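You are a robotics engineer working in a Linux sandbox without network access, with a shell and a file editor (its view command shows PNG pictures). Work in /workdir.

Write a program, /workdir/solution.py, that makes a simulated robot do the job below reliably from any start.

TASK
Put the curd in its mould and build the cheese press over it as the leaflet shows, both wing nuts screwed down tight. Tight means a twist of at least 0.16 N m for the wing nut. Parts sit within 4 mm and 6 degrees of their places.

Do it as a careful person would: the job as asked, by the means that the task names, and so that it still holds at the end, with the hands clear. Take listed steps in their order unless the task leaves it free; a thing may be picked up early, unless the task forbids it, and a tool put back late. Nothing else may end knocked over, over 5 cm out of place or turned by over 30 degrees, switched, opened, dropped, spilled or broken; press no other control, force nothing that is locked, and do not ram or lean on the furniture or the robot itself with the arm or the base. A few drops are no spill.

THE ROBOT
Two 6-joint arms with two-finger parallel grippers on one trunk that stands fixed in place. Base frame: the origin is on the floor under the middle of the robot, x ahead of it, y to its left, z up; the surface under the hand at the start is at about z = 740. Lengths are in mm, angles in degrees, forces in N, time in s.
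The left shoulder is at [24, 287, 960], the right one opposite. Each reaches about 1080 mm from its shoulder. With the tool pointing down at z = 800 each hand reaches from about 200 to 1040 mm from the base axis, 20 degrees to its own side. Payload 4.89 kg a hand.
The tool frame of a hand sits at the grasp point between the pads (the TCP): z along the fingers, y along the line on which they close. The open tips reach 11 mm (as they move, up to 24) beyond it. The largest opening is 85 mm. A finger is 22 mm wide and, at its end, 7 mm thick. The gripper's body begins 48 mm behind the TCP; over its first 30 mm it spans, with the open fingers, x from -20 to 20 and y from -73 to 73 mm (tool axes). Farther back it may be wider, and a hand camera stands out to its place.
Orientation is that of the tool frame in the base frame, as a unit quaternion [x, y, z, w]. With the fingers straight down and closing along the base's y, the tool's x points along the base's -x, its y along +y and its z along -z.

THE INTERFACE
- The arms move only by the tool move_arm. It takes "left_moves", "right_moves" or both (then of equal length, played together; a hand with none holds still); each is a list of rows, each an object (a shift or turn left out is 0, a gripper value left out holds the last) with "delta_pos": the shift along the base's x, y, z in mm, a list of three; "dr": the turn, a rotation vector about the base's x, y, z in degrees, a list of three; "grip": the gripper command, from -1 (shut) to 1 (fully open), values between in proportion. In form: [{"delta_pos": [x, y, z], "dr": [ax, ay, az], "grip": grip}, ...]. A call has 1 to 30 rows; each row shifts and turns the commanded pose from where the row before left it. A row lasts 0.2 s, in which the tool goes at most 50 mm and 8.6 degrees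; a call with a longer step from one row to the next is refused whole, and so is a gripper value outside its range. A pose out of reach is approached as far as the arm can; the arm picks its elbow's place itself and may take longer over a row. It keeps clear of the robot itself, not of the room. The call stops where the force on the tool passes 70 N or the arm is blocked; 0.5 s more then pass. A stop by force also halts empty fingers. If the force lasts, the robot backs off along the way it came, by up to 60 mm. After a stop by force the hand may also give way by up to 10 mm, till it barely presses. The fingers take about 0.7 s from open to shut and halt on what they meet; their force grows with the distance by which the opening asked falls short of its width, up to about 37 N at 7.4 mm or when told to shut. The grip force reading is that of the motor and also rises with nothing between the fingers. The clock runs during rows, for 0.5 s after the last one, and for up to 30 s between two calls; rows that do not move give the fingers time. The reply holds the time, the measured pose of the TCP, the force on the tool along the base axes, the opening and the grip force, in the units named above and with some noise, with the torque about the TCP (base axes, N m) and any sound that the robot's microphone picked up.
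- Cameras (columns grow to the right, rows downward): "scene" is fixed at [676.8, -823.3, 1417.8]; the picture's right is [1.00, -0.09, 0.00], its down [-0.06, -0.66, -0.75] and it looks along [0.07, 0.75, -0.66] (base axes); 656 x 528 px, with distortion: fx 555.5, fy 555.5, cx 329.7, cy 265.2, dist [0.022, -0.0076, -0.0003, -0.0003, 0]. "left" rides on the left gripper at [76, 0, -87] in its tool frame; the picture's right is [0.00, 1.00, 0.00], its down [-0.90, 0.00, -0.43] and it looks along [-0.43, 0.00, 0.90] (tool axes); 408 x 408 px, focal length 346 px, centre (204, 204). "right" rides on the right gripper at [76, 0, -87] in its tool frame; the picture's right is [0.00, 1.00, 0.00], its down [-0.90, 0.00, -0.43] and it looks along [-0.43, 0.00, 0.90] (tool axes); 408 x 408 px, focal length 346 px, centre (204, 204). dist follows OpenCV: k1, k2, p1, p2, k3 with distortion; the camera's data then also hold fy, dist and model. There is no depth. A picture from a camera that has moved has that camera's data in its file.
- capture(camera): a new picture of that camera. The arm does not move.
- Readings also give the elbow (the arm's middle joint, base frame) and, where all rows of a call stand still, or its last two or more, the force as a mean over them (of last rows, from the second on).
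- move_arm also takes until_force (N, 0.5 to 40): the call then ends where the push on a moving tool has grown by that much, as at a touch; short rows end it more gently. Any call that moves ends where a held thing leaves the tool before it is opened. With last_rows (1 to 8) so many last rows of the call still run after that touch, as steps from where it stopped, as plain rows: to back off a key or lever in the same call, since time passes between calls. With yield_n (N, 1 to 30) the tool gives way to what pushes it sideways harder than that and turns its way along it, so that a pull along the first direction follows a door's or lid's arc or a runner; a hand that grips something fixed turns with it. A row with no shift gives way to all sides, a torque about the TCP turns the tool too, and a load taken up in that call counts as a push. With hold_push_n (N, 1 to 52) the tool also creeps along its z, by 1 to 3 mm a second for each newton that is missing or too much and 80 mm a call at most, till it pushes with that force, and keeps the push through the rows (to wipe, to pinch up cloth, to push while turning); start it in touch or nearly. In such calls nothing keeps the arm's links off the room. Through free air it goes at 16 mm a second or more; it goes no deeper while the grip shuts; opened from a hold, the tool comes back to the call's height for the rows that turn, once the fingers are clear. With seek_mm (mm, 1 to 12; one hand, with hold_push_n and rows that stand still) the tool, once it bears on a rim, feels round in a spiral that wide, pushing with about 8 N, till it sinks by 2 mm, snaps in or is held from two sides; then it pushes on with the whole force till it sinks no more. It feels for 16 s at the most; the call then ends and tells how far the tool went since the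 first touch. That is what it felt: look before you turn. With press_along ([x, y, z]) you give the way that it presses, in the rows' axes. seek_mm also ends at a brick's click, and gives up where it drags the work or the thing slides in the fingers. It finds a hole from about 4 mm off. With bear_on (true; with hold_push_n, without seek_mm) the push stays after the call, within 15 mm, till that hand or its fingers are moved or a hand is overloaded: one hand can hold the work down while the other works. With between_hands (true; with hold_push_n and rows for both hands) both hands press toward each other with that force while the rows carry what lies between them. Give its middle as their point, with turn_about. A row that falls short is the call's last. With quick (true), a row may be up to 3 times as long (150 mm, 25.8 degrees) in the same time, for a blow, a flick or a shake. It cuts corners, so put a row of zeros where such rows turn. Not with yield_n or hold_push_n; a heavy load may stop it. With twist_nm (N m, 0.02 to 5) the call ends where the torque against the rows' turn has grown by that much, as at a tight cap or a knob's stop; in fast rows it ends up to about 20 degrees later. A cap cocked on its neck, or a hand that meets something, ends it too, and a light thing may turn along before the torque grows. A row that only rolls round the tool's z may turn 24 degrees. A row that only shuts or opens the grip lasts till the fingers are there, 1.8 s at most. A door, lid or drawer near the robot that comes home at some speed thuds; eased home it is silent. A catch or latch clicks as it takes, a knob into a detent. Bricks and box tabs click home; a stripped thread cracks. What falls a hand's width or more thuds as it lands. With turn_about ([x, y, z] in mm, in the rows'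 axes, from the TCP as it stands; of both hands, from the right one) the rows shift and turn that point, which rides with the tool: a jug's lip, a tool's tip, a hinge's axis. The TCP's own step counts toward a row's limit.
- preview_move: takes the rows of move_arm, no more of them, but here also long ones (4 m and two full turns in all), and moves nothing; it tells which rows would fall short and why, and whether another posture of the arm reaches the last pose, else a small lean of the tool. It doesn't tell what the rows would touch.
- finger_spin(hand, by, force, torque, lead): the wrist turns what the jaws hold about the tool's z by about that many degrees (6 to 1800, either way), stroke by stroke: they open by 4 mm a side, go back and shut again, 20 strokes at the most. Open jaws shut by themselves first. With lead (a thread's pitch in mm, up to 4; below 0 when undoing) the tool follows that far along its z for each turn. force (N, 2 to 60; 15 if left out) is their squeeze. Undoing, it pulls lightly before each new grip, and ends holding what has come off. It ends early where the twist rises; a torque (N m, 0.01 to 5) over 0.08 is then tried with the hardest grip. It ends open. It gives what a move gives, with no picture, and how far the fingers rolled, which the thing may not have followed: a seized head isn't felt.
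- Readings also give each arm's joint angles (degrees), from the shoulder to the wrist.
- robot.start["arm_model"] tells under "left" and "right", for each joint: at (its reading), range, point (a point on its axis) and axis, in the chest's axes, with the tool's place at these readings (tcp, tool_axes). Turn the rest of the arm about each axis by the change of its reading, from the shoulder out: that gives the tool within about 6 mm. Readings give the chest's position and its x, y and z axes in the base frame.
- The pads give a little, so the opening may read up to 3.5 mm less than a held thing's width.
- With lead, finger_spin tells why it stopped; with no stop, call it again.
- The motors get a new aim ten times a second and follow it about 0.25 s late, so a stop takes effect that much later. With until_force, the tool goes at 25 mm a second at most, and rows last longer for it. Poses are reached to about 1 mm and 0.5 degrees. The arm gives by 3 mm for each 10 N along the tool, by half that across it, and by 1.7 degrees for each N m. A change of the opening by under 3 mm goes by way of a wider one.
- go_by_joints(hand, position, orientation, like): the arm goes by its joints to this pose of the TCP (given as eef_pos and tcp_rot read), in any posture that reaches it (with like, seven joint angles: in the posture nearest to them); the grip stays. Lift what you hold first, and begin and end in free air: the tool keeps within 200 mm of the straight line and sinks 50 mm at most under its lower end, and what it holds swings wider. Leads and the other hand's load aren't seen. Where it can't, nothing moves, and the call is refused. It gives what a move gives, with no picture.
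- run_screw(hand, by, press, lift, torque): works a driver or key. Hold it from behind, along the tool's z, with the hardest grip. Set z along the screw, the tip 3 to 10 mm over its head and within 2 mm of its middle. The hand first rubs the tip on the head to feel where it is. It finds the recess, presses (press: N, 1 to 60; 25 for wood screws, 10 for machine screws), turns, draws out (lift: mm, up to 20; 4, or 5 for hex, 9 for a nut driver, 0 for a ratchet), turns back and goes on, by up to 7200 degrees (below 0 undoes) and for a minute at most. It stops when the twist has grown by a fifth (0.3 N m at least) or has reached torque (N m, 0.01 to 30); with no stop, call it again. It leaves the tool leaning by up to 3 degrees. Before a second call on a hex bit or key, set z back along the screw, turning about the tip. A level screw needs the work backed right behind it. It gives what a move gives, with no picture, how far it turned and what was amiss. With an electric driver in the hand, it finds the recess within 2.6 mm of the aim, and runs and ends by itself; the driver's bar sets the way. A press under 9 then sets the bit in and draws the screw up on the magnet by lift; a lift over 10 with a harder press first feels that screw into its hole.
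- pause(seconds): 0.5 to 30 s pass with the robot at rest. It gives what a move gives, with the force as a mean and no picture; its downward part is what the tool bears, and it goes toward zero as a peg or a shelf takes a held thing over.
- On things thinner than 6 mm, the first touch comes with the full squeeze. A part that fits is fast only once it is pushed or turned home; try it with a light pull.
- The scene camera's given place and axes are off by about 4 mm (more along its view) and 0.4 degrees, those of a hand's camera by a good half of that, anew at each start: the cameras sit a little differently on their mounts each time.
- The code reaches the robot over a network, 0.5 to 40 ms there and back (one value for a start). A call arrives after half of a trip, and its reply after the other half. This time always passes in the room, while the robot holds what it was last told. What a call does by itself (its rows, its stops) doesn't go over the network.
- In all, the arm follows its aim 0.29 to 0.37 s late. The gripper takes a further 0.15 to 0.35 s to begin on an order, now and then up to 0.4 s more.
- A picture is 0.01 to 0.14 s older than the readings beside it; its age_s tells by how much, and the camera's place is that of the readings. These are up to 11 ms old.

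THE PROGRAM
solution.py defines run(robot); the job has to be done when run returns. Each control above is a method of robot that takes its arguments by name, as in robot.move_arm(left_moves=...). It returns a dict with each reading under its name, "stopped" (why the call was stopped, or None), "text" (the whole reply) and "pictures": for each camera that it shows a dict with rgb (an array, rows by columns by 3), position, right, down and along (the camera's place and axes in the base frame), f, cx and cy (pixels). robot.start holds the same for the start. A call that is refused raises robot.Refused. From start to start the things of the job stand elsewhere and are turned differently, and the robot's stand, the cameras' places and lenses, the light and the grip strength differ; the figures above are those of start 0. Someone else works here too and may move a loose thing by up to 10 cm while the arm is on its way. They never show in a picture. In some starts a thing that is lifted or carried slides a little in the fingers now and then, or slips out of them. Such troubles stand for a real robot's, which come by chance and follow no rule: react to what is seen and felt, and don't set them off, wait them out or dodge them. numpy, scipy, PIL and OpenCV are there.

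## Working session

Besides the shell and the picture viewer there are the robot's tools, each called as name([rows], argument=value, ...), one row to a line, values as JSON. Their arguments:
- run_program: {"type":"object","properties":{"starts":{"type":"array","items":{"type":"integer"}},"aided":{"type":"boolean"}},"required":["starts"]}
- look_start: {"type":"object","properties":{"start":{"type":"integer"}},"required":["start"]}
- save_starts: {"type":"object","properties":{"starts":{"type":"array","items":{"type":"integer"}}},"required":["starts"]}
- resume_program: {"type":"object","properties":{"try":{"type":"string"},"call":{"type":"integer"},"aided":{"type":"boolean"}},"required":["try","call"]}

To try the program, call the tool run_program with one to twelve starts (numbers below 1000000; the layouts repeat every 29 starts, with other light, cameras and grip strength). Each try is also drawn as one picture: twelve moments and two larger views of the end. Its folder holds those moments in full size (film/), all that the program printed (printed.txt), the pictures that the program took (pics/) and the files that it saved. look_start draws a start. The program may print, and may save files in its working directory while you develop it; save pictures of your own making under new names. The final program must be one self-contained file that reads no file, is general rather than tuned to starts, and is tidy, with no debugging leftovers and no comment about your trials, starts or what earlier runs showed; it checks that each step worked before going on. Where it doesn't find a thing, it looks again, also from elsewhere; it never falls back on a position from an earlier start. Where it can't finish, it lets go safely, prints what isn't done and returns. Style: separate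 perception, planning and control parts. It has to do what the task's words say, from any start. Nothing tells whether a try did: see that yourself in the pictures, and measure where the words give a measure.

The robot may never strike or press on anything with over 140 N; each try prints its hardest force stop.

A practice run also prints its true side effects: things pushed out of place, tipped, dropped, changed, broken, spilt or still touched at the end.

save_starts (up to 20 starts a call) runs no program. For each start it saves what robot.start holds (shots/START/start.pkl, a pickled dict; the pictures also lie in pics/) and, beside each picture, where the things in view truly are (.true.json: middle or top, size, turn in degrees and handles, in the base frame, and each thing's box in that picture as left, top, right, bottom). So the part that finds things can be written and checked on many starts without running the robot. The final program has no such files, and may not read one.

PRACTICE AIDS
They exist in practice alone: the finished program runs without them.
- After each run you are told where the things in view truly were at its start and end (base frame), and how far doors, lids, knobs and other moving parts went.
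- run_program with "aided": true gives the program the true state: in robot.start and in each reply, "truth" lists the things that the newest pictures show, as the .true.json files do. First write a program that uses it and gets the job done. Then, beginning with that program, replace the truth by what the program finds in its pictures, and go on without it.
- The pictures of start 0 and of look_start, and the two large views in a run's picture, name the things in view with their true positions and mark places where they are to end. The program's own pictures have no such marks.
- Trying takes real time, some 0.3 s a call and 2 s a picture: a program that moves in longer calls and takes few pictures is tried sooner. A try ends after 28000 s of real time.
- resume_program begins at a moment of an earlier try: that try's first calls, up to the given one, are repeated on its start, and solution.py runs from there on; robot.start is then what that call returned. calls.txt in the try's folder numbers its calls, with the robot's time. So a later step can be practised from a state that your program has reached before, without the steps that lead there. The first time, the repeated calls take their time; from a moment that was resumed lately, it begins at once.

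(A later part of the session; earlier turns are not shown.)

```bash
cd /workdir && cat src/e_arm.py src/c_tfind.py
```

```text
# ------------------------------------------------------------------------------------------------
# Control
# ------------------------------------------------------------------------------------------------

LIGHT, FIRM, STRONG = 3.0, 6.0, 9.0  # the forces at which a feeling move ends


class Mishap(Exception):
    """A step has gone wrong; it can be tried again after a fresh look."""


class Stuck(Exception):
    """The job cannot go on."""


def rows_between(start, goal, step):
    shift, turn = goal[:3, 3] - start[:3, 3], turn_between(start[:3, :3], goal[:3, :3])
    count = int(max(np.linalg.norm(shift) / step, np.linalg.norm(turn) / 8.3)) + 1
    return [{"delta_pos": list(shift / count), "dr": list(turn / count)}] * count


def grip_row(opening):
    return {"grip": 2 * opening / WIDE_OPEN - 1}


class Arm:
    """One arm with its gripper and its camera; load is the thing that it carries, by the grasp."""

    def __init__(self, robot, side):
        start = robot.start
        self.robot, self.side, self.camera = robot, side, Camera()
        self.link = Linkage(np.add(start["chest position"], start["arm_model"][side]["point"][0]))
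        self.load = self.grasp = None
        self.read(start)

    def read(self, reply):
        attitude = Rotation.from_quat(reply[f"{self.side}_tcp_rot"]).as_matrix()
        self.tool = pose(attitude, reply[f"{self.side}_eef_pos"])
        self.opening = reply[f"{self.side}_opening"]
        self.squeeze = reply[f"{self.side}_grasp_force"]
        self.twist = -np.dot(reply[f"{self.side}_moment"], attitude[:, 2])
        if self.load:
            self.load.pose = self.tool @ inverse(self.grasp.hold)

    def pause(self, seconds=0.5):
        self.read(self.robot.pause(seconds=seconds))

    def look(self):
        self.pause()
        picture = self.robot.capture(camera=self.side)["pictures"][self.side]
        return View(picture, self.camera, self.tool, self.opening)

    def is_pinching(self, width):
        return max(1.5, width - 5) < self.opening < width + 5 and self.squeeze > 12

    def play(self, rows, **options):
        """Plays rows of moves, and tells whether the robot stopped them early."""
        for first in range(0, len(rows), 30):
            reply = self.robot.move_arm(**{f"{self.side}_moves": rows[first:first + 30]}, **options)
            self.read(reply)
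            if reply["stopped"] and self.load:
                self.pause(1)
            if self.load and self.opening < max(1.5, self.grasp.width - 12):
                raise Mishap(f"The {self.load.kind.name} has slipped from the fingers")
            if reply["stopped"]:
                return True
        return False

    def follow(self, route, opening=None):
        """Goes through free air: up to the route's first pose, across, and down to its last."""
        legs = [rows_between(a, b, 40) for a, b in zip([self.tool] + route, route)]
        corner = {} if opening is None else grip_row(opening)
        stopped = self.play(legs[0] + [corner] + sum(legs[1:-1], []) + [{}] + legs[-1])
        if stopped or np.linalg.norm(self.tool[:3, 3] - route[-1][:3, 3]) > 15:
            raise Mishap(f"The {self.side} arm was held up on its way")

    def feel(self, goal, force):
        """Goes slowly to the goal, and tells whether it has touched something before that."""
        return self.play(rows_between(self.tool, goal, 4), until_force=force)

    def settle(self, goal, within):
        """Corrects the last small error, which matters most across the vertical."""
        for _ in range(7):
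            shift = (goal[:3, 3] - self.tool[:3, 3]) * [1, 1, 0.5]
            turn = turn_between(self.tool[:3, :3], goal[:3, :3]) * [0.6, 0.6, 1.3]
            if max(np.linalg.norm(shift), np.linalg.norm(turn)) < within:
                return
            if self.play(rows_between(self.tool, towards(self.tool, goal, 0.7), 4)):
                raise Mishap(f"The {self.side} arm has met something")

    def open_to(self, opening):
        self.load = None
        self.play([grip_row(opening)])

    def close_on(self, width):
        """Shuts the fingers by small steps, so that they don't strike what they meet."""
        steps = np.arange(self.opening - 4, max(width - 8, 5.5), -4)
        self.play([grip_row(opening) for opening in [*steps, 0]])
        if not self.is_pinching(width):
            self.pause(1.5)  # the gripper is slow to begin at times

    def back_off(self):
        """Draws the open fingers back the way that they came in."""
        self.play(rows_between(self.tool, self.link.drawn_in(backed(self.tool, APPROACH)), 12))

    def seek(self):
        """Feels round for the hole under what it holds, and lets it sink in."""
        self.play([{}] * 3, hold_push_n=2, seek_mm=3)

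    def roll(self, degrees, step, **options):
        """Turns the hand clockwise about the vertical, and tells whether it was stopped early."""
        count = int(abs(degrees) / step) + 1
        return self.play([{"dr": [0, 0, -degrees / count]}] * count, **options)

    def mean_twist(self):
        """The torque with which the hand bears clockwise on what it holds."""
        twists = []
        for _ in range(3):
            self.pause()
            twists.append(self.twist)
        return np.mean(twists)


CHANCE = np.random.default_rng(0)
IN_PLANE = np.array([1, 1, 0, 0, 0, 1])
CELL = 3.0
AREA = np.dstack(np.meshgrid(np.arange(380, 1250, CELL), np.arange(-720, 780, CELL), [TABLE],
                             indexing="ij"))


def best_of(things):
    return max(things, key=lambda thing: thing.quality)


def colour_at(points, views, colour):
    """The mean share of the colour at the points' pixels, and how many views show each point."""
    total, count = 0.0, 0.0
    for view in views:
        uv = view.project(points)
        shown = lookup(view.clear, uv)
        total, count = total + shown * lookup(view.share(colour), uv), count + shown
    return total / np.maximum(count, 0.5), count


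def footprint(corners, shape, origin):
    """The cells of a grid that lie under a convex piece."""
    cells = np.zeros(shape, np.uint8)
    sixteenths = 16 * (corners[:, 1::-1] - origin[1::-1]) / CELL
    outline = cv2.convexHull(sixteenths.round().astype(np.int32))
    return cv2.fillConvexPoly(cells, outline, 1, shift=4) > 0


def spot(kind, views, allowed, ground):
    """The upright poses where the views show most of the kind's colour and shape, best first."""
    body = kind.solid.pieces[0]
    picture, _ = colour_at(ground + UP * body[:, 2].max(), views, kind.colour)
    size = int(np.linalg.norm(body[:, :2], axis=1).max() / CELL) + 7
    yaws = np.arange(0, 180, 180 if kind.round or kind is NUT else 4)
    scores = []
    for yaw in yaws:
        inside = footprint(body @ spin(UP, yaw).T, (2 * size + 1,) * 2, -size * CELL * FLAT)
        distance = CELL * ndimage.distance_transform_edt(~inside)
        around = (distance > 6) & (distance < 18)
        stamp = inside / inside.sum() - around / around.sum()
        scores.append(cv2.filter2D(picture.astype(np.float32), -1, stamp))
    best, yaw = np.max(scores, axis=0) * allowed, yaws[np.argmax(scores, axis=0)]
    peaks = np.argwhere((best == ndimage.maximum_filter(best, 9)) & (best > 0.08))
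    return [Thing(kind, pose(spin(UP, yaw[cell]), ground[cell]), best[cell])
            for cell in sorted(map(tuple, peaks), key=lambda cell: -best[cell])]


def support(kind, attitudes, middles, view, width):
    """For many poses at once: how many of the edges the view bears out, less those it doesn't."""
    solid = kind.solid
    eyes = np.einsum("nji,nj->ni", attitudes, view.eye[:3, 3] - middles) + solid.middle
    outline, crease = solid.edges_seen(eyes)
    used = painted(solid) & (np.arange(len(solid.points)) % 2 == 0)
    n, s = np.nonzero((outline | crease) & used)
    own = np.stack([solid.points - solid.middle, solid.tangents, solid.outward], axis=2)
    points, tangents, outward = np.moveaxis(attitudes[n] @ own[s], 2, 0)
    uv, normals, scale = view.across(points + middles[n], tangents, outward)
    inner, outer = uv - width * normals, uv + width * normals
    inside, outside = lookup(view.texture, inner), lookup(view.texture, outer)
    contrast = np.linalg.norm(inside - outside, axis=1) / (np.maximum(inside, outside)[:, 0] + 25)
    contrast = np.minimum(contrast / 0.35, 1)
    within, without = (lookup(view.share(kind.colour), side) for side in (inner, outer))
    merit = np.where(outline[n, s], (0.3 + within) * contrast + within * (1 - without) - 0.9,
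                     0.5 * np.maximum(within, without) * contrast - 0.17)
    return np.bincount(n, merit * solid.lengths[s] * scale * lookup(view.clear, uv), len(middles))


def sift(kind, views, attitudes, middles, freedom, breadth):
    """Improves a crowd of guessed poses in rounds; gives the best few that differ, as Things."""
    size = kind.solid.radius
    views = [view for view in views if view.shows(middles.mean(axis=0), size + 20)]
    for step, width in ((1.0, 4), (0.6, 3), (0.4, 2.5), (0.25, 2), (0.0, 2)):
        lowest = (attitudes[:, 2] @ (kind.solid.corners - kind.solid.middle).T).min(axis=1)
        middles[:, 2] = np.maximum(middles[:, 2], TABLE - 1 - lowest)
        merit = np.zeros(len(middles))
        for view, first in product(views, range(0, len(middles), 2000)):
            batch = slice(first, first + 2000)
            merit[batch] += support(kind, attitudes[batch], middles[batch], view, width)
        leaders, order = [], np.argsort(-merit)
        while len(order) and len(leaders) < breadth:
            leaders.append(order[0])
            alike = np.abs(np.einsum("nij,ij->nj", attitudes[order], attitudes[order[0]]))
            order = order[(alike[:, 2 * kind.round:].min(axis=1) < 0.98)
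                          | (np.linalg.norm(middles[order] - middles[order[0]], axis=1) > size / 2)]
        chosen = np.repeat(leaders, 40)
        noise = CHANCE.normal(size=(len(chosen), 6)) * step * freedom
        noise[::40] = 0
        attitudes = Rotation.from_rotvec(noise[:, 3:] * 4.5 / size).as_matrix() @ attitudes[chosen]
        middles = middles[chosen] + noise[:, :3] * (1.5 + size / 25)
    return [Thing(kind, pose(attitude, middle - attitude @ kind.solid.middle))
            for attitude, middle in zip(attitudes[::40], middles[::40])]


def locate(guess, views, others=()):
    """The upright pose near a rough guess that best explains the views."""
    reach = np.linspace(-1, 1, 15) * min(guess.kind.solid.radius, 20)
    crowd = block(reach, reach, range(0, 180, 15 if guess.kind is NUT else 180))
    attitudes = turns(crowd[:, 2]) @ guess.pose[:3, :3]
    thing = sift(guess.kind, views, attitudes, guess.middle + crowd * FLAT, IN_PLANE, 2)[0]
    fit([thing], views, RESTING, others, spans=(4, 3, 2, 2))
    return thing


def relocate(base, riders, views, others):
    """The base after a push or a turn, partly hidden by the things that ride on it."""
    reach = np.arange(-100, 101, 10)
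    crowd = block(reach, reach, range(-60, 61, 6))
    attitudes = turns(crowd[:, 2]) @ base.pose[:3, :3]
    options = sift(BASE, views, attitudes, base.middle + crowd * FLAT, IN_PLANE, 6)
    for option in options:
        move = option.pose @ inverse(base.pose)
        moved = [Thing(rider.kind, move @ rider.pose) for rider in riders]
        fit([option], views, RESTING, moved + [other for other in others if other not in riders])
    return best_of(options)


def misfit(thing, others):
    """What speaks against a pose: being sunk in, afloat or aslant with nothing to lean on, or
    upside down for a vessel, which looks much the same that way."""
    height = thing.corners[:, 2].min() - TABLE
    near = [other for other in others if thing.gap(other, 4) < 4]
    depths = [other.depth(thing.points) for other in near if not other.kind.solid.mouth]
    needs_prop = height > 4 or (thing.kind.reversible and 12 < thing.tilt % 90 < 78)
    unlikely = (needs_prop and not near) or (thing.kind.solid.mouth > 0 and thing.tilt > 135)
    return 0.04 * max(0, max([-height] + depths) - 2.5) + 0.15 * unlikely


def orient(kind, views, near, others=()):
    """The pose, however it lies, that best explains the views of a thing somewhere near a point."""
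    reach = np.linspace(-1, 1, 25) * (25 + kind.solid.radius / 2)
    points = block(near[0] + reach, near[1] + reach, near[2] + reach / 1.5)
    points = points[points[:, 2] > TABLE + 2]
    share, count = colour_at(points, views, kind.colour)
    odds = (share * count) ** 8 + 1e-9
    middles = points[CHANCE.choice(len(points), 6000, p=odds / odds.sum())]
    attitudes = Rotation.random(len(middles), random_state=CHANCE).as_matrix()
    upright = turns(CHANCE.uniform(0, 180, 1000))
    things = sift(kind, views, attitudes, middles, np.ones(6), 40)[:16]
    things += sift(kind, views, upright, middles[:1000], np.array([1, 1, 1, 0.5, 0.5, 1]), 8)[:4]
    for thing in things:
        fit([thing], views, LOOSE, others, spans=(4, 3, 3, 2, 2))
        thing.quality -= misfit(thing, others)
    return best_of(things)


def recognise(guess, views, others=()):
    """The pose of a thing that stands or lies near the guess; exactly upright if it is about so."""
    kind = guess.kind
    if kind is BASE:
        return locate(guess, views, others)
    thing = orient(kind, views, guess.middle, others)
    if kind.reversible and thing.tilt > 90:
        thing.pose = thing.flipped
    upright = Thing(kind, levelled(thing.pose, thing.middle))
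    rests = [Thing(kind, shifted(upright.pose, UP * rise))
             for rise in TABLE + LEVELS - upright.pose[2, 3]]
    starts = [guess] + [rest for rest in rests if not misfit(rest, others)]
    standing = [locate(start, views, others) for start in starts]
    if thing.tilt < 15:
        fit([upright], views, UPRIGHT, others, spans=(3, 2, 2))
        rise = min(TABLE + LEVELS - upright.pose[2, 3], key=abs)
        landed = Thing(kind, shifted(upright.pose, UP * rise * (abs(rise) < 3)))
        fit([landed], views, RESTING, others, spans=(2, 2))
        thing = next(option for option in (landed, upright, thing)
                     if np.abs(option.corners - thing.corners).max() < 1.3)
        standing.append(landed)
    for option in standing:
        option.quality -= misfit(option, others)
    best = best_of(standing)
    return best if best.quality > thing.quality - 0.04 else thing


def levelled(T, about, leaving=0.0):
    """The pose T turned the shortest way till its z axis is upright, or as far off as is left."""
    axis = np.cross(T[:3, 2], UP) + 1e-6 * T[:3, 0]
    return turned(T, spin(axis, max(0.0, angle(T[:3, 2], UP) - leaving)), about)


class Bench:
    """What stands where: the table top, the things on it, and room left by whatever else is there.

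    The maps are over the cells of AREA; inland and room are distances from the table's edge and
    from the fixtures, such as the leaflet, of which only the ground plan is known.
    """

    def __init__(self, views):
        green = [colour_at(AREA, [view], "table")[0] for view in views]
        self.bare = np.max(green, axis=0) > 0.5
        patches, _ = ndimage.label(ndimage.binary_opening(self.bare, iterations=3))
        largest = patches == np.argmax(np.bincount(patches.ravel())[1:]) + 1
        top = footprint(AREA[largest], largest.shape, AREA[0, 0])
        self.inland = CELL * ndimage.distance_transform_edt(top)
        self.room = np.full(top.shape, 1000.0)
        self.wall = AREA[top][:, 1].max() + 80  # a wall runs along the table's left end
        self.things = []
        self.failed_grasps = []

    def all_of(self, kind):
        return [thing for thing in self.things if thing.kind is kind]

    @property
    def usable(self):
        """The map of the table top that is within the arms' reach and clear of the fixtures."""
        return (self.inland > 6) & (self.room > 12) & (AREA[..., 0] < 1100)

    def admits(self, guess):
        """Whether a thing can be at this place, and no known one accounts for it already."""
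        def inside(a, b):
            may_hold = a.kind.solid.mouth and a.kind.colour != b.kind.colour
            return a.depth(b.middle) > -2 and not may_hold

        def same(a, b):
            return a.kind is b.kind and np.linalg.norm(a.middle - b.middle) < 15

        taken = any(inside(thing, guess) or inside(guess, thing) or same(thing, guess)
                    for thing in self.things if thing.kind is not PEG)
        return self.at(self.usable, guess.middle) and not taken

    def fresh_guesses(self, kind, views):
        """Places that look like this kind of thing, leaving out known things of its colour."""
        alike = [thing for thing in self.things
                 if thing.kind.colour == kind.colour and kind is not BASE]
        ground = AREA.copy()
        for thing in self.things:
            if thing.kind in FLAT_TOPS:
                under = footprint(thing.corners, ground.shape[:2], AREA[0, 0])
                ground[under, 2] = ground[under, 2].clip(thing.pose[2, 3] + FLAT_TOPS[thing.kind])
        return spot(kind, [view.without(alike) for view in views], self.usable, ground)

    def enter_standing(self, wanted, views):
        """Adds the best finds among things that stand upright, up to the wanted numbers."""
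        finds = []
        for kind, count in wanted.items():
            if len(self.all_of(kind)) < count:
                ground = AREA + UP * PEG_SHOULDER * (kind is WASHER)
                guesses = spot(kind, views, self.usable, ground)
                finds += [locate(guess, views) for guess in guesses[:3 + 2 * count]]
        for thing in sorted(finds, key=lambda thing: -thing.quality):
            needed = len(self.all_of(thing.kind)) < wanted[thing.kind]
            sure = thing.quality > (0.62 if thing.kind is WASHER else 0.46)
            if needed and sure and self.admits(thing):
                self.things.append(thing)

    def enter_fixtures(self, views):
        """Adds the board's pegs, and marks as fixtures all large things that have no name."""
        for board in self.all_of(BOARD):
            self.things += [Thing(PEG, pose(position=at)) for at in place(board.pose, PEG_PLACES)]
        _, count = colour_at(AREA, [view.without(self.things) for view in views], "table")
        odd = (count > 0.5) & ~self.bare & (self.inland > 0)
        cores = CELL * ndimage.distance_transform_edt(odd) > 21
        if cores.any():
            self.room = CELL * ndimage.distance_transform_edt(~cores) - 24

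    def at(self, chart, points):
        """The values of one of the maps under these points."""
        cells = np.round((points[..., :2] - AREA[0, 0, :2]) / CELL).astype(int)
        return chart[tuple(np.moveaxis(np.clip(cells, 0, np.array(chart.shape) - 1), -1, 0))]

    def ground_under(self, thing):
        """The height of the table, or a hair above the flat top of what the thing lies on."""
        foot = thing.corners[:, 2].min()
        tops = [other.pose[2, 3] + FLAT_TOPS[other.kind] + 0.4 for other in self.things
                if other.kind in FLAT_TOPS and other is not thing and other.gap(thing, 4) < 4]
        return max([TABLE] + [top for top in tops if abs(top - foot) < 4])

    def room_at(self, points):
        """How far points are from the wall and from the fixtures, which are low and lean back."""
        heights = points[:, 2] - TABLE
        room = self.at(self.room, points - 0.45 * heights[:, None] * X)
        return np.minimum(np.maximum(room, heights - 290), self.wall - points[:, 1])


def refit(thing, views, others):
    """A thing that should be about where it was, as the views show it."""
    others = [other for other in others if other is not thing]
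    slack = RESTING if thing.tilt < 0.5 else LOOSE / 10

    def fitted(shift):
        option = Thing(thing.kind, shifted(thing.pose, shift))
        fit([option], views, slack, others, spans=(6, 4, 3, 2, 2))
        return option

    unmoved = fitted(np.zeros(3))
    if unmoved.quality > 0.55:
        return unmoved
    moved = best_of(fitted(4 * heading(way)) for way in range(0, 360, 60))
    return moved if moved.quality > 0.6 else unmoved


def shows_top(thing, view):
    """Whether the view has the colour of a round thing all over the middle of its top."""
    radius, _, height = thing.kind.solid.half
    top = place(thing.pose, lathe((0.2 * radius, 2 * height), (0.45 * radius, 2 * height)))
    return colour_at(top, [view], thing.kind.colour)[0].mean() > 0.33


def refit_held(thing, view, others):
    """The held thing as the view shows it: slid down between the pads, or clearly askew there."""
    others = [other for other in others if other is not thing]
    pads = view.tool @ pose(position=(0, 0, 16))
    options = []
    for slide in np.arange(0, max(16, thing.kind.solid.half[2]), 3):
        option = Thing(thing.kind, shifted(thing.pose, slide * view.tool[:3, 2]))
        fit([option], [view], SLIDING, others, spans=(4, 3, 2), frame=pads)
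        option.quality -= 0.006 * slide
        options.append(option)
    slid = best_of(options)
    askew = Thing(thing.kind, slid.pose)
    fit([askew], [view], SHIFTING, others, frame=pads)
    difference = np.linalg.norm(askew.corners - slid.corners, axis=1).max()
    if askew.quality > slid.quality + 0.1 and difference > 4:
        return askew
    return Thing(thing.kind, slid.pose, max(slid.quality, askew.quality))
```

```bash
cd /workdir && cat src/a_head.py src/b_cat.py src/devtail.py
```

```text
"""Builds a cheese press over the curd, as the leaflet shows.

The file has five parts: geometry, the catalogue of the press's parts, perception (pictures to
poses), planning (poses to grasps, viewpoints and routes) and control (the arms and the job).
Lengths are in mm, angles in degrees, forces in N; a pose is a 4 x 4 matrix in the base frame.
"""
from copy import copy
from dataclasses import dataclass, replace
from functools import lru_cache, partial
from itertools import product

import cv2
import numpy as np
from numpy.linalg import inv as inverse
from scipy import ndimage
from scipy.spatial import ConvexHull
from scipy.spatial.distance import cdist
from scipy.spatial.transform import Rotation

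# ------------------------------------------------------------------------------------------------
# Geometry
# ------------------------------------------------------------------------------------------------

X, Y, UP = np.eye(3)
FLAT = np.array([1.0, 1.0, 0.0])


def unit(v):
    v = np.asarray(v, float)
    return v / np.maximum(np.linalg.norm(v, axis=-1, keepdims=True), 1e-9)


def spin(axis, degrees):
    return Rotation.from_rotvec(unit(axis) * degrees, degrees=True).as_matrix()


def turns(yaws):
    """The attitudes for several turns about the vertical."""
    return Rotation.from_rotvec(np.outer(yaws, UP), degrees=True).as_matrix()


def turn_between(before, after):
    """The rotation vector that takes one attitude into another."""
    return Rotation.from_matrix(after @ before.T).as_rotvec(degrees=True)


def heading(degrees):
    return np.array([np.cos(np.radians(degrees)), np.sin(np.radians(degrees)), 0.0])


def bearing(v):
    return np.degrees(np.arctan2(v[1], v[0]))


def angle(a, b):
    return np.degrees(np.arccos(np.clip(unit(a) @ unit(b), -1, 1)))


def apart(a, b):
    """The distance between points as seen from above."""
    return np.linalg.norm(np.asarray(a)[..., :2] - np.asarray(b)[..., :2], axis=-1)


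def pose(attitude=np.eye(3), position=(0, 0, 0)):
    T = np.eye(4)
    T[:3, :3], T[:3, 3] = attitude, position
    return T


def shifted(T, by):
    return pose(T[:3, :3], T[:3, 3] + by)


def backed(tool, by):
    """The tool's pose after it has drawn back along its fingers."""
    return shifted(tool, -by * tool[:3, 2])


def turned(T, attitude, about):
    """The pose T after a turn about a point."""
    return pose(attitude @ T[:3, :3], about + attitude @ (T[:3, 3] - about))


def place(T, points):
    return np.asarray(points, float) @ T[:3, :3].T + T[:3, 3]


def towards(start, goal, share):
    """The pose that lies this share of the way from start to goal."""
    turn = share * turn_between(start[:3, :3], goal[:3, :3])
    attitude = Rotation.from_rotvec(turn, degrees=True).as_matrix() @ start[:3, :3]
    return pose(attitude, (1 - share) * start[:3, 3] + share * goal[:3, 3])


def down(yaw):
    """The tool pointing down; at yaw 0 its camera is on the side of the robot."""
    return spin(UP, yaw) @ np.diag([-1.0, 1.0, -1.0])


def lathe(*profile, at=(0, 0), sides=36):
    """The corners of a turned shape with the given (radius, height) profile."""
    rim = np.array([heading(360 * i / sides) for i in range(sides)])
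    return np.concatenate([rim * radius + [*at, z] for radius, z in profile])


def block(xs, ys, zs):
    return np.array(list(product(xs, ys, zs)), float)


class Solid:
    """A shape made of convex pieces, with sample points along all of its edges.

    marks are circles drawn on level faces: (radius, height, +1 on top or -1 below, x).
    A solid with a mouth (its radius) is hollow, and what stands inside can be seen through there.
    Edges lower than seen_from are left out: a wall that mirrors the ground shows no foot.
    """

    def __init__(self, pieces, marks=(), spacing=4.0, mouth=0.0, seen_from=-np.inf):
        self.pieces, self.mouth, self.planes, samples = pieces, mouth, [], []
        for corners in pieces:
            hull = ConvexHull(corners)
            self.planes.append(np.unique(hull.equations.round(5), axis=0))
            for one, neighbours in enumerate(hull.neighbors):
                for other in neighbours[neighbours > one]:
                    faces = hull.equations[[one, other]]
                    if faces[0, :3] @ faces[1, :3] < 0.9999:
                        ends = np.intersect1d(hull.simplices[one], hull.simplices[other])
                        samples += self._along(*corners[ends], faces, spacing)
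        for radius, z, side, x in marks:
            rim = lathe((radius / 0.99, z), at=(x, 0), sides=22)
            for a, b in zip(rim, np.roll(rim, 1, axis=0)):
                samples += self._along(a, b, np.array([[0, 0, side, -side * z]] * 2), 99)
        samples = [sample for sample in samples if sample[0][2] > seen_from]
        self.points, self.tangents, self.faces, self.lengths = map(np.array, zip(*samples))
        bend = np.sum(self.faces[:, 0, :3] * self.faces[:, 1, :3], axis=1)
        self.sharp = (bend < 0.85) | (bend > 0.9999)
        self.outward = unit(self.faces[:, :, :3].sum(axis=1))
        self.corners = np.concatenate(pieces)
        self.middle = (self.corners.min(axis=0) + self.corners.max(axis=0)) / 2
        self.half = self.corners.max(axis=0) - self.middle
        self.radius = np.linalg.norm(self.corners - self.middle, axis=1).max()

    @staticmethod
    def _along(a, b, faces, spacing):
        length = np.linalg.norm(b - a)
        count = max(1, round(length / spacing))
        return [(a + (b - a) * (i + 0.5) / count, (b - a) / length, faces, length / count)
                for i in range(count)]

    def edges_seen(self, eyes):
        """For eyes in the solid's frame: which samples are on its outline, and which on creases."""
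        facing = (eyes @ self.faces.reshape(-1, 4)[:, :3].T + self.faces[..., 3].ravel()) > 0
        one, other = facing[..., 0::2], facing[..., 1::2]
        return one ^ other, one & other & self.sharp

    def distance(self, points, limit):
        """About how near the points come to the solid (in its frame), if nearer than limit."""
        points = points[np.all(np.abs(points - self.middle) < self.half + limit, axis=1)]
        return min((points @ planes[:, :3].T + planes[:, 3]).max(axis=1).min(initial=limit)
                   for planes in self.planes)

    def hides(self, points, eye):
        """Which of the points the solid hides from the eye (all in the solid's frame)."""
        hidden = np.zeros(len(points), bool)
        for planes in self.planes:
            start = points @ planes[:, :3].T + planes[:, 3] + 0.4
            slope = (eye - points) @ planes[:, :3].T
            cross = -start / np.where(np.abs(slope) < 1e-9, 1e-9, slope)
            enter = np.where(slope < 0, cross, 0).max(axis=1)
            leave = np.where(slope >= 0, cross, np.inf)
            way_out = np.minimum(leave.min(axis=1), 1)
            crossed = enter < way_out
            if self.mouth:
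                by_wall = apart(points + way_out[:, None] * (eye - points), (0, 0)) > self.mouth
                crossed &= (enter > 0) | by_wall | (planes[leave.argmin(axis=1), 2] < 0.99)
            hidden |= crossed
        return hidden


# ------------------------------------------------------------------------------------------------
# Catalogue: the parts (origin in the middle of the underside, z up), the hand and the leaflet
# ------------------------------------------------------------------------------------------------

TABLE = 740.0
ROD_X, ROD_TOP, PEG_SHOULDER = 77.0, 219.0, 18.0


@dataclass(eq=False)
class Kind:
    name: str
    colour: str
    solid: Solid
    round: bool = True
    reversible: bool = False


def wing(side):
    outline = [(6.5, 1.5), (10.5, 3.5), (21, 14.5), (20.5, 22), (13.5, 22), (6.5, 12)]
    return np.array([(side * x, y, z) for x, z in outline for y in (-1.8, 1.8)])


def bore(radius, top, bottom=0, x=0):
    return [(radius, top, 1, x), (radius, bottom, -1, x)]


BASE = Kind("base", "dark wood", Solid(
    [block((-104.5, 104.5), (-61.8, 61.8), (6, 32))]
    + [lathe((4, 32), (4, ROD_TOP), at=(x, 0), sides=12) for x in (-ROD_X, ROD_X)],
    [(44.5, 37.5, 1, 0), (48.5, 37.5, 1, 0)], 5), round=False)
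BOARD = Kind("peg board", "dark wood", Solid(
    [block((-99.5, 99.5), (-49.5, 49.5), (0, 10))]), round=False)
PEG = Kind("peg", "dark wood", Solid(
    [lathe((8, 10), (8, PEG_SHOULDER), sides=12), lathe((3, PEG_SHOULDER), (3, 24), sides=8)]))
PEG_PLACES = block((-65, 0, 65), (-26, 26), (0,))
SAUCER = Kind("saucer", "grey", Solid([lathe((36, 0), (59, 12))], mouth=58))
PAN = Kind("pan", "grey", Solid(
    [lathe((42, 0), (52.2, 20.5))], [(50, 20.5, 1, 0)], mouth=51, seen_from=1))
MOULD = Kind("mould", "grey", Solid(
    [lathe((34.5, 0), (34.5, 74))], [(31.5, 74, 1, 0)], mouth=31))
CURD = Kind("curd", "cream", Solid(
    [lathe((24, 0), (28.5, 5), (28.5, 49), (24, 54))]), reversible=True)
FOLLOWER = Kind("follower", "pale wood", Solid(
    [lathe((28.6, 0), (29.4, 12)), lathe((7, 12), (7, 30), (5, 33), sides=18)], spacing=3))
PUSHER = Kind("pusher", "blue", Solid(
    [lathe((23, 0), (23, 36))], bore(7.3, 36), 3), reversible=True)
BAR = Kind("bar", "pale wood", Solid(
    [block((-98, 98), (-16, 16), (0, 16))], bore(4.4, 16, x=-ROD_X) + bore(4.4, 16, x=ROD_X)),
    round=False, reversible=True)
SPRING = Kind("spring", "red", Solid(
    [lathe((8.5, 0.5), (8.5, 27.5), sides=24)], bore(5.5, 27.5, 0.5), 2), reversible=True)
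WASHER = Kind("washer", "grey", Solid(
    [lathe((12.5, 0), (12.5, 5))], bore(4.2, 5), 2.5), reversible=True)
NUT = Kind("wing nut", "brass", Solid(
    [lathe((8, 0), (8, 12), sides=24), wing(1), wing(-1)], bore(3.6, 12), 2), round=False)
PITCH = 1.25
FLAT_TOPS = {BOARD: 10, BAR: 16, BASE: 34}
LEVELS = np.array([0, PEG_SHOULDER, *FLAT_TOPS.values()])  # the heights at which things come to lie


@dataclass(eq=False)
class Thing:
    kind: Kind
    pose: np.ndarray
    quality: float = 0.0

    @property
    def middle(self):
        return place(self.pose, self.kind.solid.middle)

    @property
    def corners(self):
        return place(self.pose, self.kind.solid.corners)

    @property
    def points(self):
        return place(self.pose, self.kind.solid.points)

    @property
    def tilt(self):
        return angle(self.pose[:3, 2], UP)

    @property
    def flipped(self):
        """The pose with the other end up."""
        return turned(self.pose, spin(self.pose[:3, 0], 180), self.middle)

    def distance(self, points, limit):
        return self.kind.solid.distance(place(inverse(self.pose), points), limit)

    def depth(self, points):
        """How deep the points reach into the thing's main piece; below 0 if they stay outside."""
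        planes = self.kind.solid.planes[0]
        heights = place(inverse(self.pose), points) @ planes[:, :3].T + planes[:, 3]
        return -heights.max(axis=-1).min()

    def gap(self, other, limit):
        """About how much air there is between two things, if less than limit."""
        sizes = self.kind.solid.radius + other.kind.solid.radius
        if np.linalg.norm(self.middle - other.middle) > sizes + limit:
            return limit
        return min(self.distance(other.points, limit), other.distance(self.points, limit))


@dataclass(eq=False)
class Seat:
    """A step of the leaflet. Heights are above the table: level is that of the part's underside
    in its place, entry that of the rim or tip which it has to get past."""
    kind: Kind
    level: float
    entry: float
    x: float = 0.0
    centred_on: Kind = BASE
    tips_above: float = 0.0
    part: Thing = None

    @property
    def on_rod(self):
        return self.entry == ROD_TOP


def leaflet():
    """The steps in their order."""
    def pair(kind, level, **more):
        return [Seat(kind, level, ROD_TOP, x, **more) for x in (-ROD_X, ROD_X)]

    return [Seat(PAN, 34, 38), Seat(MOULD, 38, 56),
            Seat(CURD, 42, 112, centred_on=MOULD, tips_above=114),
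            Seat(FOLLOWER, 96, 112, centred_on=MOULD), Seat(PUSHER, 108, 129, centred_on=FOLLOWER),
            Seat(BAR, 144, ROD_TOP), *pair(SPRING, 160), Seat(BAR, 188, ROD_TOP),
            *pair(WASHER, 204, tips_above=205), *pair(NUT, 209)]


MOUNT = pose(spin(Y, -25.47) @ spin(UP, 90), (76, 0, -86.7))
WIDE_OPEN = 85.0


def tip_reach(opening):
    """How far the finger tips stand out beyond the TCP at this opening."""
    return -32.8 + np.sqrt(57.0 ** 2 - (opening / 2 - 5.8) ** 2)


def finger_pieces(opening):
    """The pads and knuckles at this opening, as convex pieces in the tool frame."""
    half, tip = opening / 2, tip_reach(opening)
    pad = np.concatenate([block((-11, 11), (half, half + 7), (tip,)),
                          block((-11, 11), (half, half + 12.5), (tip - 7, tip - 38))])
    knuckle = np.concatenate([block((-14, 14), (half, half + 15), (tip - 34,)),
                              block((-20, 20), (half - 4, half + 31), (tip - 45,)),
                              block((-20, 20), (half - 4, 45 + 0.33 * opening), (-48, -78))])
    return [piece * [1, side, 1] for piece in (pad, knuckle) for side in (1, -1)]


@lru_cache(maxsize=None)
def hand(opening):
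    """The whole hand with its camera, at an opening in whole mm."""
    body = [block((-22, 22), (-45, 45), (-48, -98)), lathe((42, -96), (42, -205), sides=12),
            block((20, 100), (-18, 18), (-76, -115)), block((-58, -20), (-18, 18), (-78, -120))]
    return Kind("hand", "grey", Solid(finger_pieces(opening) + body, spacing=7))


PADS = Kind("open pads, short of their rounded tips", "grey", Solid(
    [np.concatenate([block((11,), (44, 49.1), (-26.8, 7.6)),
                     block((-11,), (42.5, 49.1), (-26.8, 7.6))]) * [1, side, 1]
     for side in (1, -1)], spacing=1.5))


# ---- development only ----
import json, pickle, time, traceback
LOG = open('log.txt', 'w'); STATE = dict(job=None, n=0, truth=[], clock=0, reply=None)
np.set_printoptions(precision=1, suppress=True, linewidth=200)
NAMES = {'press base': BASE, 'peg board': BOARD, 'curd saucer': SAUCER, 'whey pan': PAN, 'cheese mould': MOULD, 'wrapped curd': CURD, 'follower disc': FOLLOWER, 'blue pusher': PUSHER, 'press bar': BAR, 'press spring': SPRING, 'thick washer': WASHER, 'wing nut': NUT}
_print = print; DROP = 0.3; DICE = None
def log(*a): _print(f"{STATE['clock']:6.1f} c{STATE.get('calls',0)}", *a, file=LOG, flush=True)
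def print(*a): log('##', *a); a[0].endswith('in its place.') or _print(*a)
class Spy:
    def __init__(s, robot): s.robot, s.start, s.Refused = robot, robot.start, robot.Refused
    def note(s, r): STATE['clock'] = r.get('clock', STATE['clock']); STATE['calls'] = STATE.get('calls', 0) + 1
    def pause(s, **k):
        r = s.robot.pause(**k); s.note(r); STATE['reply'] = r; return r
    def capture(s, **k):
        r = s.robot.capture(**k); s.note(r); STATE['truth'] = r.get('truth') or []; return r
    def move_arm(s, **k):
        h = 'left' if 'left_moves' in k else 'right'; rows = k[h + '_moves']; arm = [a for a in STATE['job'].arms.values() if a.side == h][0]
        if DROP and arm.load and len(k) == 1 and len(rows) > 8 and DICE.random() < DROP:
            i = DICE.integers(1, len(rows)); log(f'## DROP {arm.load.kind.name} at row {i}/{len(rows)}')
            s.robot.move_arm(**{h + '_moves': rows[:i] + [dict(rows[i], **grip_row(min(85, arm.opening + 10)))] + rows[i + 1:i + 4]})
            k = {h + '_moves': [{}, {}, grip_row(0)]}
        r = s.robot.move_arm(**k); s.note(r); STATE['reply'] = r
        h = 'left' if 'left_moves' in k else 'right'; rows = k.pop(h + '_moves')
        d = sum(np.array(w.get('delta_pos', [0, 0, 0.])) for w in rows); a = np.linalg.norm(sum(np.array(w.get('dr', [0, 0, 0.])) for w in rows))
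        sound = [l for l in r['text'].split('\n') if any(w in l.lower() for w in ('sound', 'hear', 'thud', 'crack', 'click', 'microph'))]
        log(f"   {h[0]} n{len(rows)} d{d} a{a:.1f} {k or ''} -> {np.array(r[h+'_eef_pos'])} F{np.array(r[h+'_wrist_force'])} M{r[h+'_moment']} w{r[h+'_opening']} g{r[h+'_grasp_force']}", 'STOP ' + r['stopped'][:150] if r['stopped'] else '', sound or '')
        return r
def tell(t):
    c = [u for u in STATE['truth'] if NAMES.get(u['name']) is t.kind]; s = f"{t.kind.name} q{t.quality:.2f} {t.middle} z{t.pose[2,3]:.1f} tilt{t.tilt:.1f} yaw{bearing(t.pose[:3,0]):.1f}"
    if c:
        u = min(c, key=lambda u: np.linalg.norm(np.array(u['centre']) - t.middle)); s += f" | err{t.middle - u['centre']} foot{u['foot_top_z'][0]} tilt{u['tilt']} yaw{u['yaw']}"
    return s
def wrap_fn(name):
    f = globals()[name]
    def g(*a, **k):
        t0 = time.process_time(); r = f(*a, **k); log(f"  {name} {time.process_time()-t0:.1f}s", tell(r)); return r
    globals()[name] = g
for _n in ('refit', 'refit_held', 'recognise', 'relocate'): wrap_fn(_n)
def wrap_method(name):
    f = getattr(Job, name)
    def g(s, *a, **k):
        log('>', name, *[x.kind.name if hasattr(x, 'kind') else x.name if isinstance(x, Kind) else f'w{x.width:.0f}/{x.opening:.0f} lean{angle((x.start@x.hold)[:3,2],-UP):.0f}' if isinstance(x, Grasp) else '' for x in a]); return f(s, *a, **k)
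    setattr(Job, name, g)
for _n in ('survey', 'sweep', 'inspect', 'search', 'pinch', 'set_down', 'lay_out', 'fill', 'put_on', 'lower', 'check_seated', 'start_nut', 'screw', 'bear_on', 'tighten', 'reach_nut', 'slide', 'straighten', 'bring_base_within_reach', 'finish'): wrap_method(_n)
_look = Arm.look
def look(s):
    v = _look(s); j = STATE['job']; n = STATE['n'] = STATE['n'] + 1; r = STATE['reply']
    cv2.imwrite(f'v{n:03d}.png', v.rgb[:, :, ::-1].astype(np.uint8)); things = j.bench.things if j.bench else []
    pickle.dump(dict(side=s.side, tool=s.tool, opening=s.opening, f=v.focal, centre=v.centre, mount=s.camera.mount, colour=s.camera.table_colour, things=[(t.kind.name, t.pose) for t in things], load=things.index(s.load) if s.load in things else None, truth=STATE['truth']), open(f'v{n:03d}.pkl', 'wb'))
    log(f"  look v{n:03d} {s.tool[:3,3]} F{np.array(r[s.side+'_wrist_force'])} M{r[s.side+'_moment']}"); return v
Arm.look = look
_survey = Job.survey
def survey(s):
    _survey(s); b = s.bench
    pickle.dump((b.bare, b.inland, b.room, [(t.kind.name, t.pose) for t in b.things]), open('bench.pkl', 'wb'))
    for t in b.things:
        if t.kind is not PEG: log('  map', tell(t))
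Job.survey = survey
_init = Job.__init__
def init(s, robot): STATE['job'] = s; _init(s, Spy(robot))
Job.__init__ = init
_run = run
def run(robot):
    global DICE; DICE = np.random.default_rng(int(robot.start['pictures']['left']['rgb'].sum()))
    try: _run(robot)
    except Exception: log(traceback.format_exc()); _print(traceback.format_exc()[-600:])
```

```bash
cd /workdir && ls; ls runs* -d 2>/dev/null; cat ev.sh; cat lg.sh; cat f.sh; python3 tmp/sum.py 026 | cut -c1-220
```

```text
dev.py
ev.sh
explib.py
f.sh
geo.py
lg.sh
mk.sh
mont.py
pics
runs
shots
solution.py
src
start0
tmp
truth.py
runs
#!/bin/bash
# ev.sh RUN_startN FROM [TO] : events
grep "## \|recognise\|relocate\|> pinch\|> lay_out\|> set_down\|> put_on\|> slide" /workdir/runs/$1/log.txt | awk -v a=$2 -v b=${3:-99999} '$1+0>=a && $1+0<=b' | sed 's/^ *//; s/  */ /g; s/\[ /[/g; s/recognise [0-9.]*s/rec/' | cut -c1-140
#!/bin/bash
# lg.sh DIR FROM TO : log lines in a time range
awk -v a=$2 -v b=$3 '$1+0>=a && $1+0<=b' /workdir/runs/$1/log.txt | sed 's/STOP stopped in row/STOP/; s/: the force on the tool changed.*//; s/  */ /g; s/\[ /[/g' | cut -c1-${4:-200}
#!/bin/bash
sed 's/STOP stopped in row/STOP/; s/: the force on the tool changed.*//; s/: the torque grew.*//; s/  */ /g; s/\[ /[/g; s/{.twist_nm.: \([0-9.]*\)}/TW/; s/{.until_force.: \([0-9.]*\)}/UF\1/; s/ (left hand)\| (right hand)//; s/ a0.0 / /; s/refit\(_held\)\? [0-9.]*s/refit\1/' | cut -c1-${1:-160}
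start208 2434s SiSiSiSi | pan p <220 DROP pan at row 14/28> <226 pan has slipped from the fingers> Si | foll Di | pan <356 pan did not sit right in the fingers> Si | pan p | moul p | curd p | foll p | push p | bar p <600
start214 797s SiSiSiSi | pan p <216 DROP pan at row 3/23> <220 pan has slipped from the fingers> Si | push Di | pan p | moul p <359 DROP mould at row 25/28> <367 mould has slipped from the fingers> iSiiiWiiiWiiiWiii <789
start216 1375s SiSiSiSi base | pan p <243 DROP pan at row 15/22> <250 pan has slipped from the fingers> iSi | pan D <348 DROP pan at row 13/30> <354 pan has slipped from the fingers> Si | pan <399 pan is not between the 
start218 1173s SiSiWiSiSi | pan p | moul p | curd Di | curd p | foll p | push p | bar pk | spri p <642 DROP spring at row 6/16> <647 spring has slipped from the fingers> Si | spri p <701 DROP spring at row 13/14> <708 sp
start219 2016s SiSiSiSi pan Di base | pan pi <357 pan is off its place> | pan Di | pan <429 pan is no longer where it was> Si | pan p <480 pan has slipped from the fingers> Si | pan p | moul p | curd p <612 DROP curd at 
start220 2174s SiSiSiSi | pan p | moul p | curd p | foll p | push p | bar D <411 DROP bar at row 18/30> <418 bar has slipped from the fingers> SiiiWiii | nut D <637 DROP wing nut at row 1/30> <640 wing nut has slipped fr
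start221 2093s SiSiSiSi | pan p | moul p | curd p | foll D <361 DROP follower at row 18/26> <368 follower has slipped from the fingers> Sii | foll Di | foll p <522 DROP follower at row 6/16> <527 follower has slipped fro
start222 1711s SiSiSiSi | pan <202 pan is no longer where it was> Si | pan p <252 DROP pan at row 2/30> <257 pan has slipped from the fingers> Si | pan p | moul p | curd p | foll p | push p <452 DROP pusher at row 6/19> 
start223 1309s SiSiiSiSi | pan p | moul p | curd p | foll p | push p | bar pk | spri p | spri Di | spri pp | bar p | wash p <706 DROP washer at row 6/19> <711 washer has slipped from the fingers> Si | wash p | wash p <79
start224 2426s SiSiSiSi | pan p <211 DROP pan at row 5/21> <216 pan has slipped from the fingers> Si | pan p | moul p <305 DROP mould at row 5/22> <310 mould has slipped from the fingers> SiiiWiiiWiiiWiiii | moul p <737 
start225 1838s SiSiSiSi | pan p | moul p | curd p <295 DROP curd at row 13/24> <302 curd has slipped from the fingers> Sii | curd Di | curd <432 curd is no longer where it was> Si | curd p | foll p | push p <559 DROP pus
start226 1682s SiSiSiSi base | pan p | moul p | curd <328 curd is no longer where it was> Si | curd p <379 DROP curd at row 14/19> <386 curd has slipped from the fingers> iSii | curd p moul <552 mould was 3.0 mm off the 
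```

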